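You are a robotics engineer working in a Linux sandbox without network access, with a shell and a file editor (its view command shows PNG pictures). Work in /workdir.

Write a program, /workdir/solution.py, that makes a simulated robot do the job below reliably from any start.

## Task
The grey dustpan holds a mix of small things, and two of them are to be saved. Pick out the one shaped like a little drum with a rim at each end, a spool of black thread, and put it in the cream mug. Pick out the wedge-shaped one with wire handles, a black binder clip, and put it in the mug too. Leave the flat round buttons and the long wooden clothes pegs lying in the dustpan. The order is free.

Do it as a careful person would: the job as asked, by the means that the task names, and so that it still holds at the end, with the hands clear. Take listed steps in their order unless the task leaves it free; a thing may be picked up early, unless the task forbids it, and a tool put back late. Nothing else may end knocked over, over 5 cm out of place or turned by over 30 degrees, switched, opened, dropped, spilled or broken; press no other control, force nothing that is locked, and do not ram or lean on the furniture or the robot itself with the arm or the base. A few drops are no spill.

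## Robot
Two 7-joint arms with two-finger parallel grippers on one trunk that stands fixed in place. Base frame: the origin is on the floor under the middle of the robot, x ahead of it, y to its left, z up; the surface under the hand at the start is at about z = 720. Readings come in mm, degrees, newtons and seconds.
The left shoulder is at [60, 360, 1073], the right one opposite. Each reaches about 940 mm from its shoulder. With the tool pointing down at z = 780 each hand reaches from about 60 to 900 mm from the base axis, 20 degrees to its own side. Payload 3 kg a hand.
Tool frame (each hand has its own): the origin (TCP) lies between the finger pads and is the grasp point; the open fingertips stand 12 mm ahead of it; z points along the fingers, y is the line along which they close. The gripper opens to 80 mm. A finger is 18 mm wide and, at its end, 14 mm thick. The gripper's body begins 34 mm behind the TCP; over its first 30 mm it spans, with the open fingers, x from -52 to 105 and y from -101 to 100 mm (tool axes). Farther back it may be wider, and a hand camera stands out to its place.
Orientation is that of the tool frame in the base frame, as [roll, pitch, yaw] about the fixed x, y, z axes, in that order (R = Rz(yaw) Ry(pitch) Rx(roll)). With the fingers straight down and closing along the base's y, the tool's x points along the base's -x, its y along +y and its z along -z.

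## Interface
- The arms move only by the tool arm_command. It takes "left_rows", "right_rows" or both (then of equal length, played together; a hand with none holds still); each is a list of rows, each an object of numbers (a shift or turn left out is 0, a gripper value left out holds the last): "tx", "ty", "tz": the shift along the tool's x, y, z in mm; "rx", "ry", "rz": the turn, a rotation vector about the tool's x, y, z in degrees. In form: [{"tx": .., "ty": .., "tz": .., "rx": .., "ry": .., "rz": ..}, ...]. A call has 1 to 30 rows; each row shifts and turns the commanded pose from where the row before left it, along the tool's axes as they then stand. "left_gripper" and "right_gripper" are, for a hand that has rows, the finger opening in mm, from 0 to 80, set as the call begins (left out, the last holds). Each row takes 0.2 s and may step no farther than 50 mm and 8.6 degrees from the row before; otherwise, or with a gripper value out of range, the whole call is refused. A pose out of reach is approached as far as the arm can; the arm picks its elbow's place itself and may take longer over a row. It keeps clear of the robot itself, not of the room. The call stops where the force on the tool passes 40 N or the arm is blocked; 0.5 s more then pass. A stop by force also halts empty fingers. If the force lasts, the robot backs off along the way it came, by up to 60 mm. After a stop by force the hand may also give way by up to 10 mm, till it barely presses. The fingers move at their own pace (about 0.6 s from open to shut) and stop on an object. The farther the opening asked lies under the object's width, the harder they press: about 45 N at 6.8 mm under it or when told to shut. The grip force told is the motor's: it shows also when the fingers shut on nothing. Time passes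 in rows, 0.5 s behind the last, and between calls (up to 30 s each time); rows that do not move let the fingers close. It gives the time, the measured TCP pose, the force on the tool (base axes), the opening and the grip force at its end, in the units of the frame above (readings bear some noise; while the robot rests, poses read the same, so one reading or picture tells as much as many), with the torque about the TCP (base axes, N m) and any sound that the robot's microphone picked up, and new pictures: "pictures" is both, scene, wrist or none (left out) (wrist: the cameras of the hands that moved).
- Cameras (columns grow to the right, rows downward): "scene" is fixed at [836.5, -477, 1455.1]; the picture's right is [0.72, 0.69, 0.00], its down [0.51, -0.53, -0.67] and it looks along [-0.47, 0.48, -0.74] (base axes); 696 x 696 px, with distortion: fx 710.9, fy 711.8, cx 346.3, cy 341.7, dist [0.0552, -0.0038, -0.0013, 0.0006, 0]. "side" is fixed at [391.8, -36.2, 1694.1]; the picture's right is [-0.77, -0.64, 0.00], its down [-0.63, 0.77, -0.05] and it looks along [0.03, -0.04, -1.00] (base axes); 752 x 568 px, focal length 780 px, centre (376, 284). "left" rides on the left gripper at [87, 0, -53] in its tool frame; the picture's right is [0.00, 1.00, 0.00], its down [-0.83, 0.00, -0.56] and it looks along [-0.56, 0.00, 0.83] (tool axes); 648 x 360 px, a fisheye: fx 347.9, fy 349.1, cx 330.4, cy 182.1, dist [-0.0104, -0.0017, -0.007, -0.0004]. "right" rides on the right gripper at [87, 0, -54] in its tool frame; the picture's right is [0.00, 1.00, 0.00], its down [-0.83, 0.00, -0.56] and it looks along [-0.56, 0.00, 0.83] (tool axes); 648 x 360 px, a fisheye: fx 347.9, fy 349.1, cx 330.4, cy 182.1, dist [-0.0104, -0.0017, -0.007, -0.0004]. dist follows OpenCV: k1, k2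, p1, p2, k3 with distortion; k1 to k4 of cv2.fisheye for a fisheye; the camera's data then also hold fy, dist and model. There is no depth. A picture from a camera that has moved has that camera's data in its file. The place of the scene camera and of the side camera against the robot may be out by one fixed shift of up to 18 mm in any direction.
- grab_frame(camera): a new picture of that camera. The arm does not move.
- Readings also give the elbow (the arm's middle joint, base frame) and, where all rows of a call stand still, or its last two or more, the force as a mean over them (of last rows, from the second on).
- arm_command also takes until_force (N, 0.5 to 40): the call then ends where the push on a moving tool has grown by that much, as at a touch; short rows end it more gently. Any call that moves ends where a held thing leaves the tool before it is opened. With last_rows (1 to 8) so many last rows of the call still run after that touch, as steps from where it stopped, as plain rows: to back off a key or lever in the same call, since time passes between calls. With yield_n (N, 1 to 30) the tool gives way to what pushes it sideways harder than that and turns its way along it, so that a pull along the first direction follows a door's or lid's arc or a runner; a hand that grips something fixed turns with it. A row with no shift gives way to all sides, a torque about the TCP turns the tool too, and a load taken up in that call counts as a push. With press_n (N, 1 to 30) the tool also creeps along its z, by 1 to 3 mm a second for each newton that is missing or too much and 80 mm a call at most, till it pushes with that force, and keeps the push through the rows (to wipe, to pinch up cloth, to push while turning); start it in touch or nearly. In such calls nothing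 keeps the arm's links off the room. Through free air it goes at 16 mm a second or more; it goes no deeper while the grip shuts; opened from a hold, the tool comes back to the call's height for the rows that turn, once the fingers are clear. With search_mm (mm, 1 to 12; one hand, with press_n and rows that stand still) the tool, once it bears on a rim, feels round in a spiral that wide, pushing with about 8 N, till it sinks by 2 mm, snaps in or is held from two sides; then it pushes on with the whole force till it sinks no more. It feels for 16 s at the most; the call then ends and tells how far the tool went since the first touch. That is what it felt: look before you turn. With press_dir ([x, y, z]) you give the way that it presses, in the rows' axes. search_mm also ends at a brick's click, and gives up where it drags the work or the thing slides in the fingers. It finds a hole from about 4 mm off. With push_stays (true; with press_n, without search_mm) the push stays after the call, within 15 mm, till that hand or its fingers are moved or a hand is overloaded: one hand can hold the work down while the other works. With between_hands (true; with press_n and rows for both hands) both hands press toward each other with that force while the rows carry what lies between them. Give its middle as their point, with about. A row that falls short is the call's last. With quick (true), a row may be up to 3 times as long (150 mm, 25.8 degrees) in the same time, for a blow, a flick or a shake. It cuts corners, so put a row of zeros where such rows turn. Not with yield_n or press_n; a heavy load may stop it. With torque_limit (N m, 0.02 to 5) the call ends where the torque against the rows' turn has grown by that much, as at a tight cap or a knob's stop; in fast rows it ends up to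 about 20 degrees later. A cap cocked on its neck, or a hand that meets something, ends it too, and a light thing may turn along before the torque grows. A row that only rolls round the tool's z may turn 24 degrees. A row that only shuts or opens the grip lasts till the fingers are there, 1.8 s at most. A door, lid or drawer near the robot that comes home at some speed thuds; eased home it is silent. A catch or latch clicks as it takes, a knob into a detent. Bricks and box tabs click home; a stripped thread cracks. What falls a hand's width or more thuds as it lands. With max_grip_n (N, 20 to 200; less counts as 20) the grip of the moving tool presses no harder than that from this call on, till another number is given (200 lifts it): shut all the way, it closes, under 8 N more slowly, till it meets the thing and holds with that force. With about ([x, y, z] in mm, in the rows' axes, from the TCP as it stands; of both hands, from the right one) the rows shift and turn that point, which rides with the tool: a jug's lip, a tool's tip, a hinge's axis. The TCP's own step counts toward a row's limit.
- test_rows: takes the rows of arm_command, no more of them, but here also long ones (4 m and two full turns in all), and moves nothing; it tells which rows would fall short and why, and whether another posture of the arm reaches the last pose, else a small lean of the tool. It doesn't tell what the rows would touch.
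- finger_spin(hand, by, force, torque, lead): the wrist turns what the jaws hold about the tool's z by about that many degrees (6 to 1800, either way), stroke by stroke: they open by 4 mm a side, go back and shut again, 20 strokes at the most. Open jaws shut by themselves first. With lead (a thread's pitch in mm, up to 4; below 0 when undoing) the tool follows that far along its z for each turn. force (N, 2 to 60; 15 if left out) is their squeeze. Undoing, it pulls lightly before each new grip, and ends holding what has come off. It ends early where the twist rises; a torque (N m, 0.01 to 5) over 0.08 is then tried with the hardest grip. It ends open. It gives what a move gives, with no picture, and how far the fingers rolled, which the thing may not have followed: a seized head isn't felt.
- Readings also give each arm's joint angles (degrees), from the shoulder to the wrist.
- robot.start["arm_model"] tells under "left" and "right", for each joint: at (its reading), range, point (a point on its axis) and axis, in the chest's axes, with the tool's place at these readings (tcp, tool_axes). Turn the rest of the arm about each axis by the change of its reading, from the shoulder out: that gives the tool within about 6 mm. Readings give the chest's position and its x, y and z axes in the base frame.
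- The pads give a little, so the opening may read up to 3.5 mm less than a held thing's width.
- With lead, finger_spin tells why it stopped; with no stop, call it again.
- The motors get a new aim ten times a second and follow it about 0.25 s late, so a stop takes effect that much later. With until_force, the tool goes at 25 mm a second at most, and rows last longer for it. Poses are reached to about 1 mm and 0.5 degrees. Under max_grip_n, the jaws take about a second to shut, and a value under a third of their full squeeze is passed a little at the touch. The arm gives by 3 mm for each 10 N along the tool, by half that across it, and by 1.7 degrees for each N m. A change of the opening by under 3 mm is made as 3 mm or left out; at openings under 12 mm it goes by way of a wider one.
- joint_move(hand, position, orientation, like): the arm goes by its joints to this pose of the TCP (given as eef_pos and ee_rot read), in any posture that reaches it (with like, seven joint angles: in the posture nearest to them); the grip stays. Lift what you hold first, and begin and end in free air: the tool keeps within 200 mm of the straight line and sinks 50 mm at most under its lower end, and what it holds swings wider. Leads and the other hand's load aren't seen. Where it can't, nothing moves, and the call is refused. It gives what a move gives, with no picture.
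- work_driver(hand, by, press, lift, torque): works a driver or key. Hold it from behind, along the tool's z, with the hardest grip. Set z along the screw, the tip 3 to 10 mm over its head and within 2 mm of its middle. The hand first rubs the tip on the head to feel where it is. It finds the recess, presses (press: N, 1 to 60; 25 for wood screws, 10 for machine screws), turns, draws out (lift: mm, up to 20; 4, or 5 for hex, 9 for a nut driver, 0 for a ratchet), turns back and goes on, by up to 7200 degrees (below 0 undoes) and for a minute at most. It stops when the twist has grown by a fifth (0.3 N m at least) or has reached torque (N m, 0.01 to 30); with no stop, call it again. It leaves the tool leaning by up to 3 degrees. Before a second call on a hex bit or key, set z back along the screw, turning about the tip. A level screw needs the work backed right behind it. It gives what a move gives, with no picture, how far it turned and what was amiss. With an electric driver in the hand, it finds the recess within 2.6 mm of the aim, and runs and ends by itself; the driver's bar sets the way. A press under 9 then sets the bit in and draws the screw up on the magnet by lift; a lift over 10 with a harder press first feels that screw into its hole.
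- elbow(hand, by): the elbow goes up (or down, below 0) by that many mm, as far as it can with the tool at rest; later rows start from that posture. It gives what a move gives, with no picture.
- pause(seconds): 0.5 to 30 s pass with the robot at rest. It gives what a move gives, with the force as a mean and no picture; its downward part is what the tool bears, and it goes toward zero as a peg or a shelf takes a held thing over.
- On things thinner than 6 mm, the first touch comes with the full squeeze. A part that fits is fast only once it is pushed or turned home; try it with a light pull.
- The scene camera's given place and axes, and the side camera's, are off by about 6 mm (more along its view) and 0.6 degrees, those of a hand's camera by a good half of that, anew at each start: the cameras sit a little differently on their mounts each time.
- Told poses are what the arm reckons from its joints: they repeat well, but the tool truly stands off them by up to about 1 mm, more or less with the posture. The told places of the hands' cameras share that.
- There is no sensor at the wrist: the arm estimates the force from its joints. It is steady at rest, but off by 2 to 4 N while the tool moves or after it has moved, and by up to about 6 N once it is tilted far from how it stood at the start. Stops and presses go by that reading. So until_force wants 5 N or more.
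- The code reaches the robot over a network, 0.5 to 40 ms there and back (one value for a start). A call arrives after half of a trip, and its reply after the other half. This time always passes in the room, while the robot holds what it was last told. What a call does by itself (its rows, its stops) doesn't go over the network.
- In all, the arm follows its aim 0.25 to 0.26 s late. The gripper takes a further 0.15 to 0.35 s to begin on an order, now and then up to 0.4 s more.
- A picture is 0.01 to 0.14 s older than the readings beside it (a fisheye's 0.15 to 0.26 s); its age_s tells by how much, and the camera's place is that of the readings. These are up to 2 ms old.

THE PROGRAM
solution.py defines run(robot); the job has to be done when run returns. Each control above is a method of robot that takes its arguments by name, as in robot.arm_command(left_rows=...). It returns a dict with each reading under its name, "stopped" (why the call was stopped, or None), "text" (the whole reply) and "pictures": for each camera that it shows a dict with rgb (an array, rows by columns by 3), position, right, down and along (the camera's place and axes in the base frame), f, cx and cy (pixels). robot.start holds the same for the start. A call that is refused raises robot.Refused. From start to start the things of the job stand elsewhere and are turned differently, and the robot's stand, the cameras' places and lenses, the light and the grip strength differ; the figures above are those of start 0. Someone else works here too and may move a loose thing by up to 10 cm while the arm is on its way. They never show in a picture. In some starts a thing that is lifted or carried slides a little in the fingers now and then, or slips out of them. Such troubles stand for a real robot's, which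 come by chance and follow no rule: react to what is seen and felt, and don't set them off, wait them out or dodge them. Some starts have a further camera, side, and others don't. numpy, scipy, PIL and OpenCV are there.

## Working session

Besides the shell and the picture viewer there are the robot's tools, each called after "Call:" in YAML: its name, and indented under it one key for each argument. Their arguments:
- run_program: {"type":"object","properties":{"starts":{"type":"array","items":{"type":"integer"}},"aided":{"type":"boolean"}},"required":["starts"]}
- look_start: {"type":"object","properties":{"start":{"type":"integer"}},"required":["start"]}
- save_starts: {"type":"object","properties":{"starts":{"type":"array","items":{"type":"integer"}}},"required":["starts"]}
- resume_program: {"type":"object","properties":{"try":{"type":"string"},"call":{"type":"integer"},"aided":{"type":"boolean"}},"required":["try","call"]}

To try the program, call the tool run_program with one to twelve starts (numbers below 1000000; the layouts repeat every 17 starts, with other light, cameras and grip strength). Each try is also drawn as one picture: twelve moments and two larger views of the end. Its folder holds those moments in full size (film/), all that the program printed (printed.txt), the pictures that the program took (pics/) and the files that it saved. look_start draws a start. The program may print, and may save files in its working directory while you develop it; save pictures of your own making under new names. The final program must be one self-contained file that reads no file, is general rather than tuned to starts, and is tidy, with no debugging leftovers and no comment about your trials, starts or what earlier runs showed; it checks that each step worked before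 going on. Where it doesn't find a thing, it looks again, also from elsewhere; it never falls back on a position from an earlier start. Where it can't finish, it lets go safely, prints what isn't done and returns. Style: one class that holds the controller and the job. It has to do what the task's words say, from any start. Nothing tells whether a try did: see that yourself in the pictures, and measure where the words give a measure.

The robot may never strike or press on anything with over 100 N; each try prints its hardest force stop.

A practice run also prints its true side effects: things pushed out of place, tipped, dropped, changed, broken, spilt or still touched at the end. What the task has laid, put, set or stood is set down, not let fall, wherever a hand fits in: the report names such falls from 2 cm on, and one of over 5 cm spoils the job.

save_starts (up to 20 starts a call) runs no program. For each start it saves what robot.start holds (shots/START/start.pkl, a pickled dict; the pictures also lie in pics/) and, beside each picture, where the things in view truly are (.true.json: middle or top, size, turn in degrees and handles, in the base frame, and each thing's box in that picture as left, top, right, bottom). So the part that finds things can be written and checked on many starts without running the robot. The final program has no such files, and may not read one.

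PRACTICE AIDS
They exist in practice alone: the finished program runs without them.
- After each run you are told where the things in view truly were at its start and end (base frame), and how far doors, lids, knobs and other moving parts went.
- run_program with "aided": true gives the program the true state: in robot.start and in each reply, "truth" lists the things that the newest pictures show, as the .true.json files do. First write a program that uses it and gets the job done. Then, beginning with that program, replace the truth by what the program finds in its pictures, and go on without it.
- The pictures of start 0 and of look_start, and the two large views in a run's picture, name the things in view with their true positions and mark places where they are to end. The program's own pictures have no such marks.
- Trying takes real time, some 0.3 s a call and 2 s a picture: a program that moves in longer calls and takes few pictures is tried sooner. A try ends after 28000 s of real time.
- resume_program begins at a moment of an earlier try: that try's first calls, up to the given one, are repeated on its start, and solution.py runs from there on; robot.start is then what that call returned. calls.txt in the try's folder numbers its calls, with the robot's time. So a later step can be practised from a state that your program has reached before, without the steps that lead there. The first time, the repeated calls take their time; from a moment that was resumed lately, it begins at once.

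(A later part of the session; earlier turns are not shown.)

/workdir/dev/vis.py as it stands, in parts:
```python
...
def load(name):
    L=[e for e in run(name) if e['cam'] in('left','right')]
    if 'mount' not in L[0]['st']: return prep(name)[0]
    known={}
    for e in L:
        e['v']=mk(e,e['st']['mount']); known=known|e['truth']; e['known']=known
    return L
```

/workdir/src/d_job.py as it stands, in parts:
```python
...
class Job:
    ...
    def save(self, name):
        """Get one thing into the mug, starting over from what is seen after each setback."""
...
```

View /workdir/runs/028_start72016/film.png

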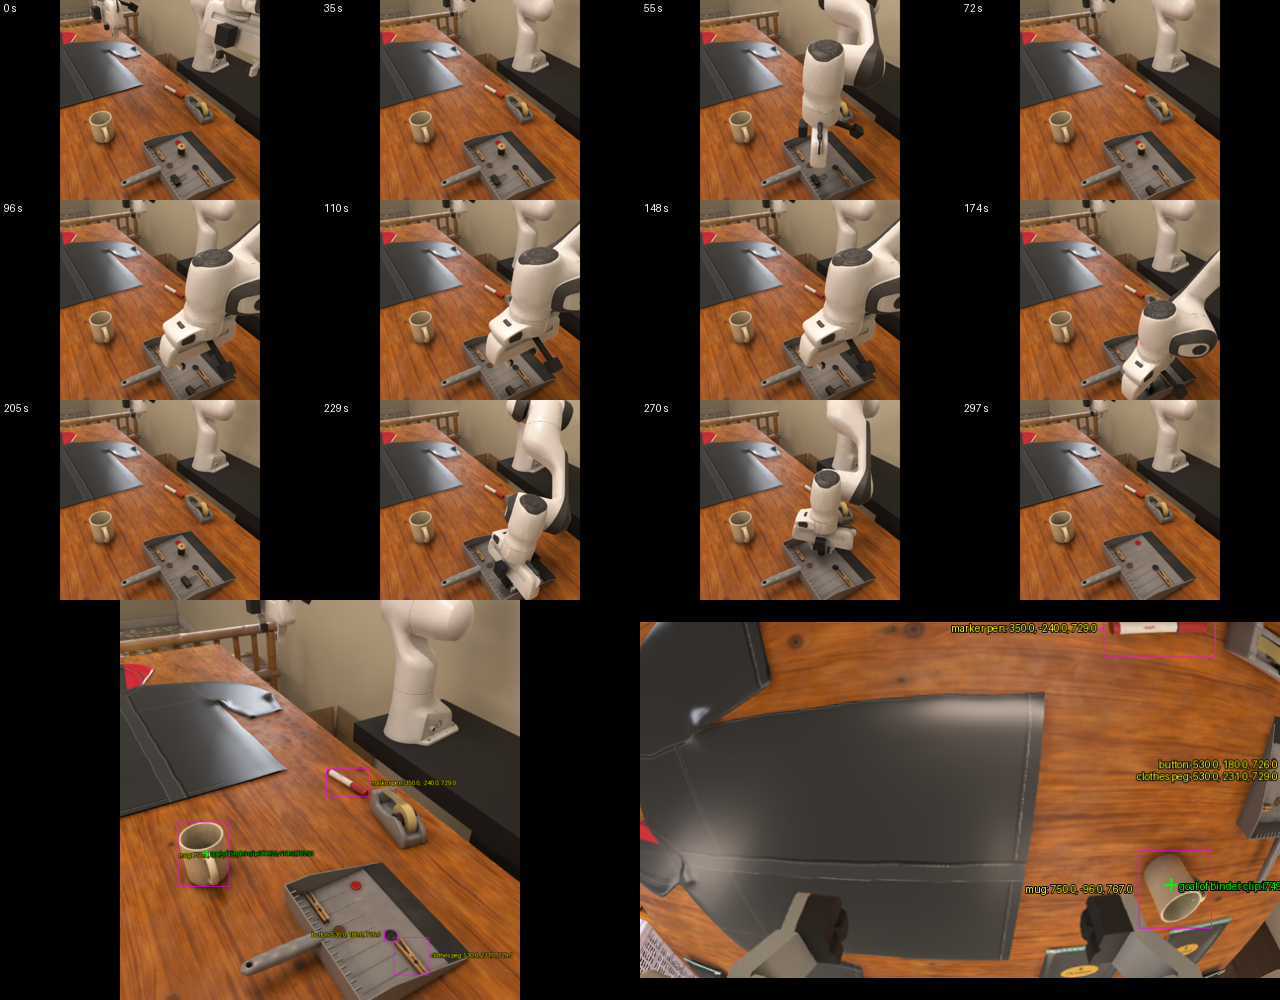

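View /tmp/m.png

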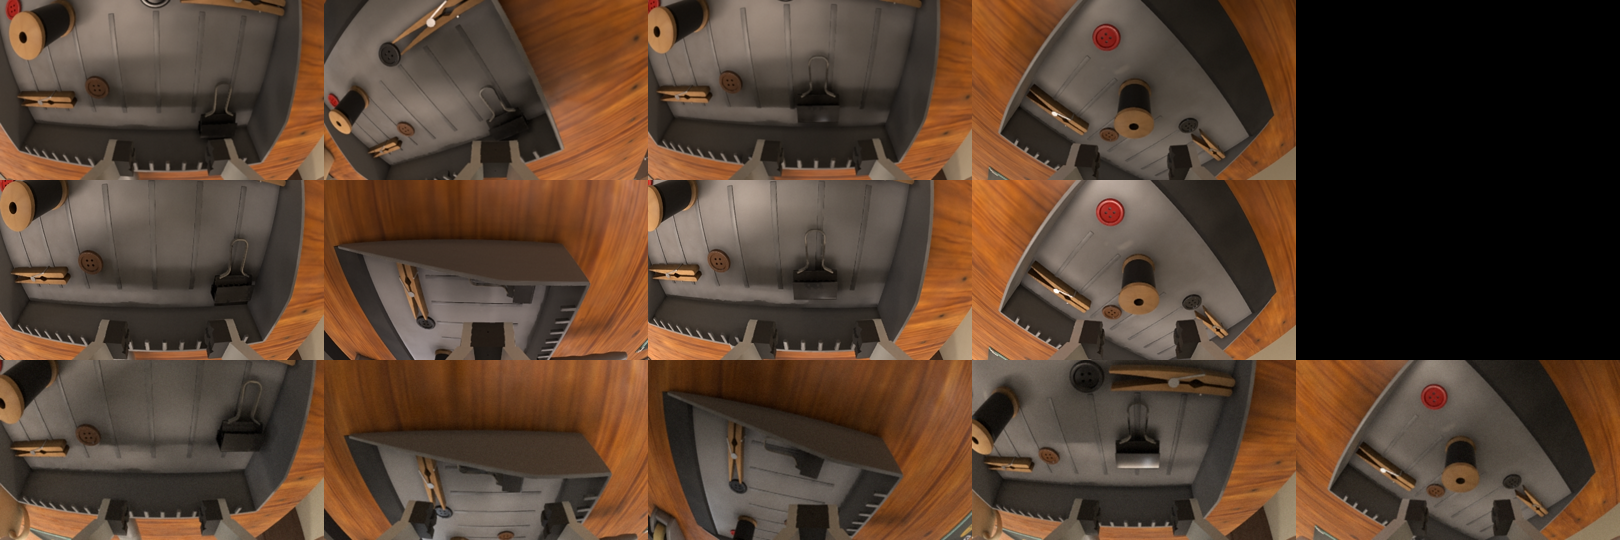

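```bash
cd /workdir; python3 - <<'P'
from PIL import Image
import glob,json
ims=[]
for s in ('026_start5112','026_start5116','027_start72007','027_start72010','028_start83001','028_start83009'):
    for f in sorted(glob.glob(f'runs/{s}/pics/*t.json')):
        if 'true' in f or '/000' in f: continue
        if json.load(open(f))['position'][2]<860: ims.append(Image.open(f[:-4]+'png').resize((288,160)))
    while len(ims)%5: ims.append(Image.new('RGB',(288,160)))
W=Image.new('RGB',(288*5,160*(len(ims)//5)))
for i,m in enumerate(ims): W.paste(m,(288*(i%5),160*(i//5)))
W.save('/tmp/m.png')
P
```

```text
(no output)
```

View /tmp/m.png

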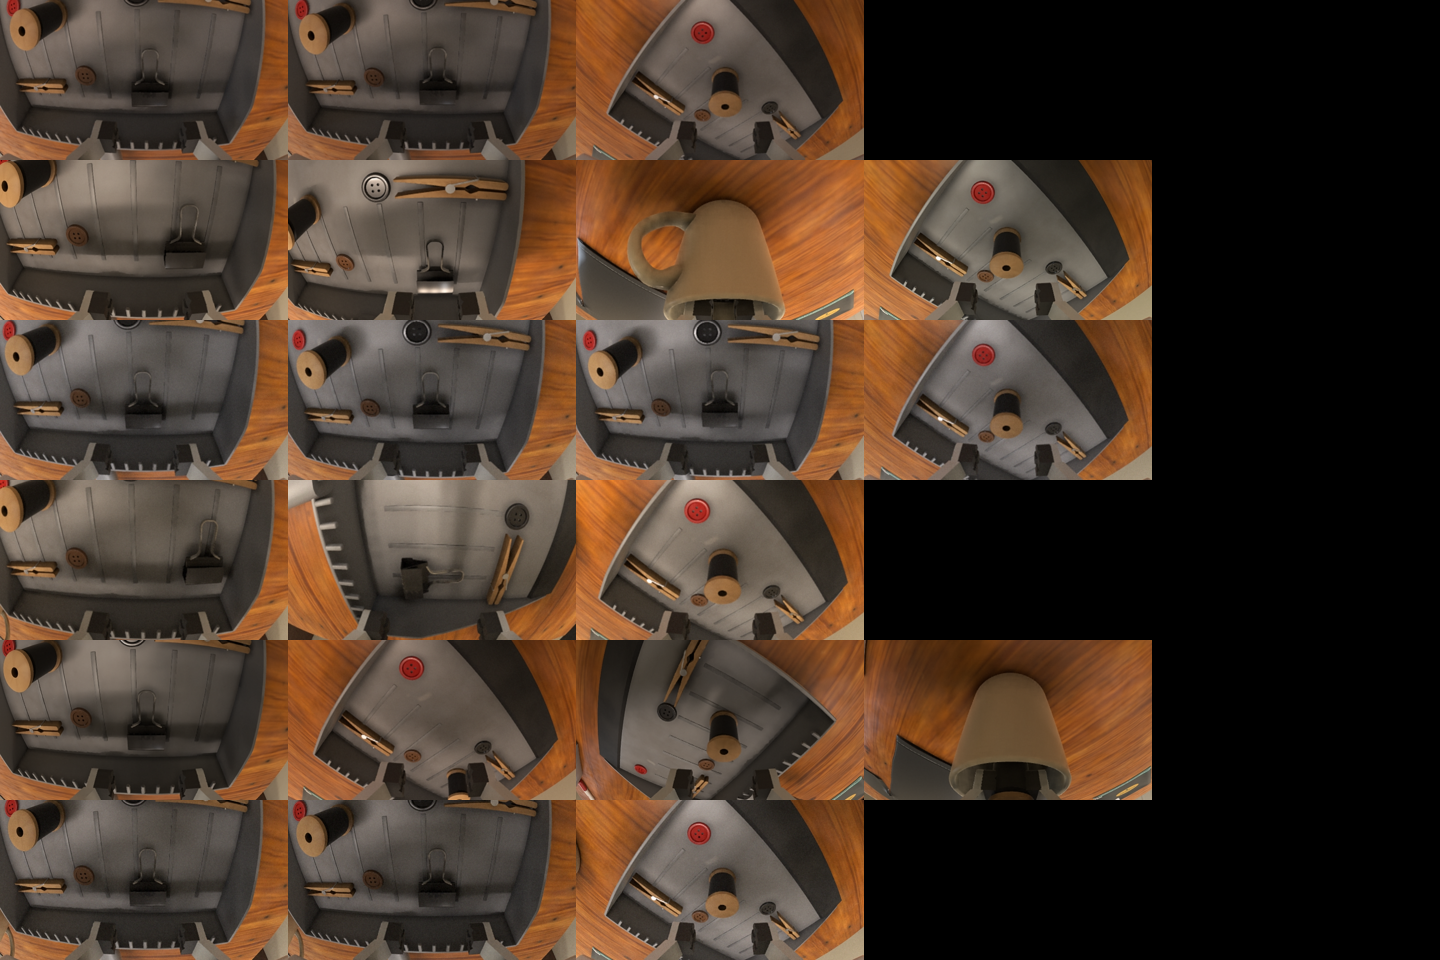

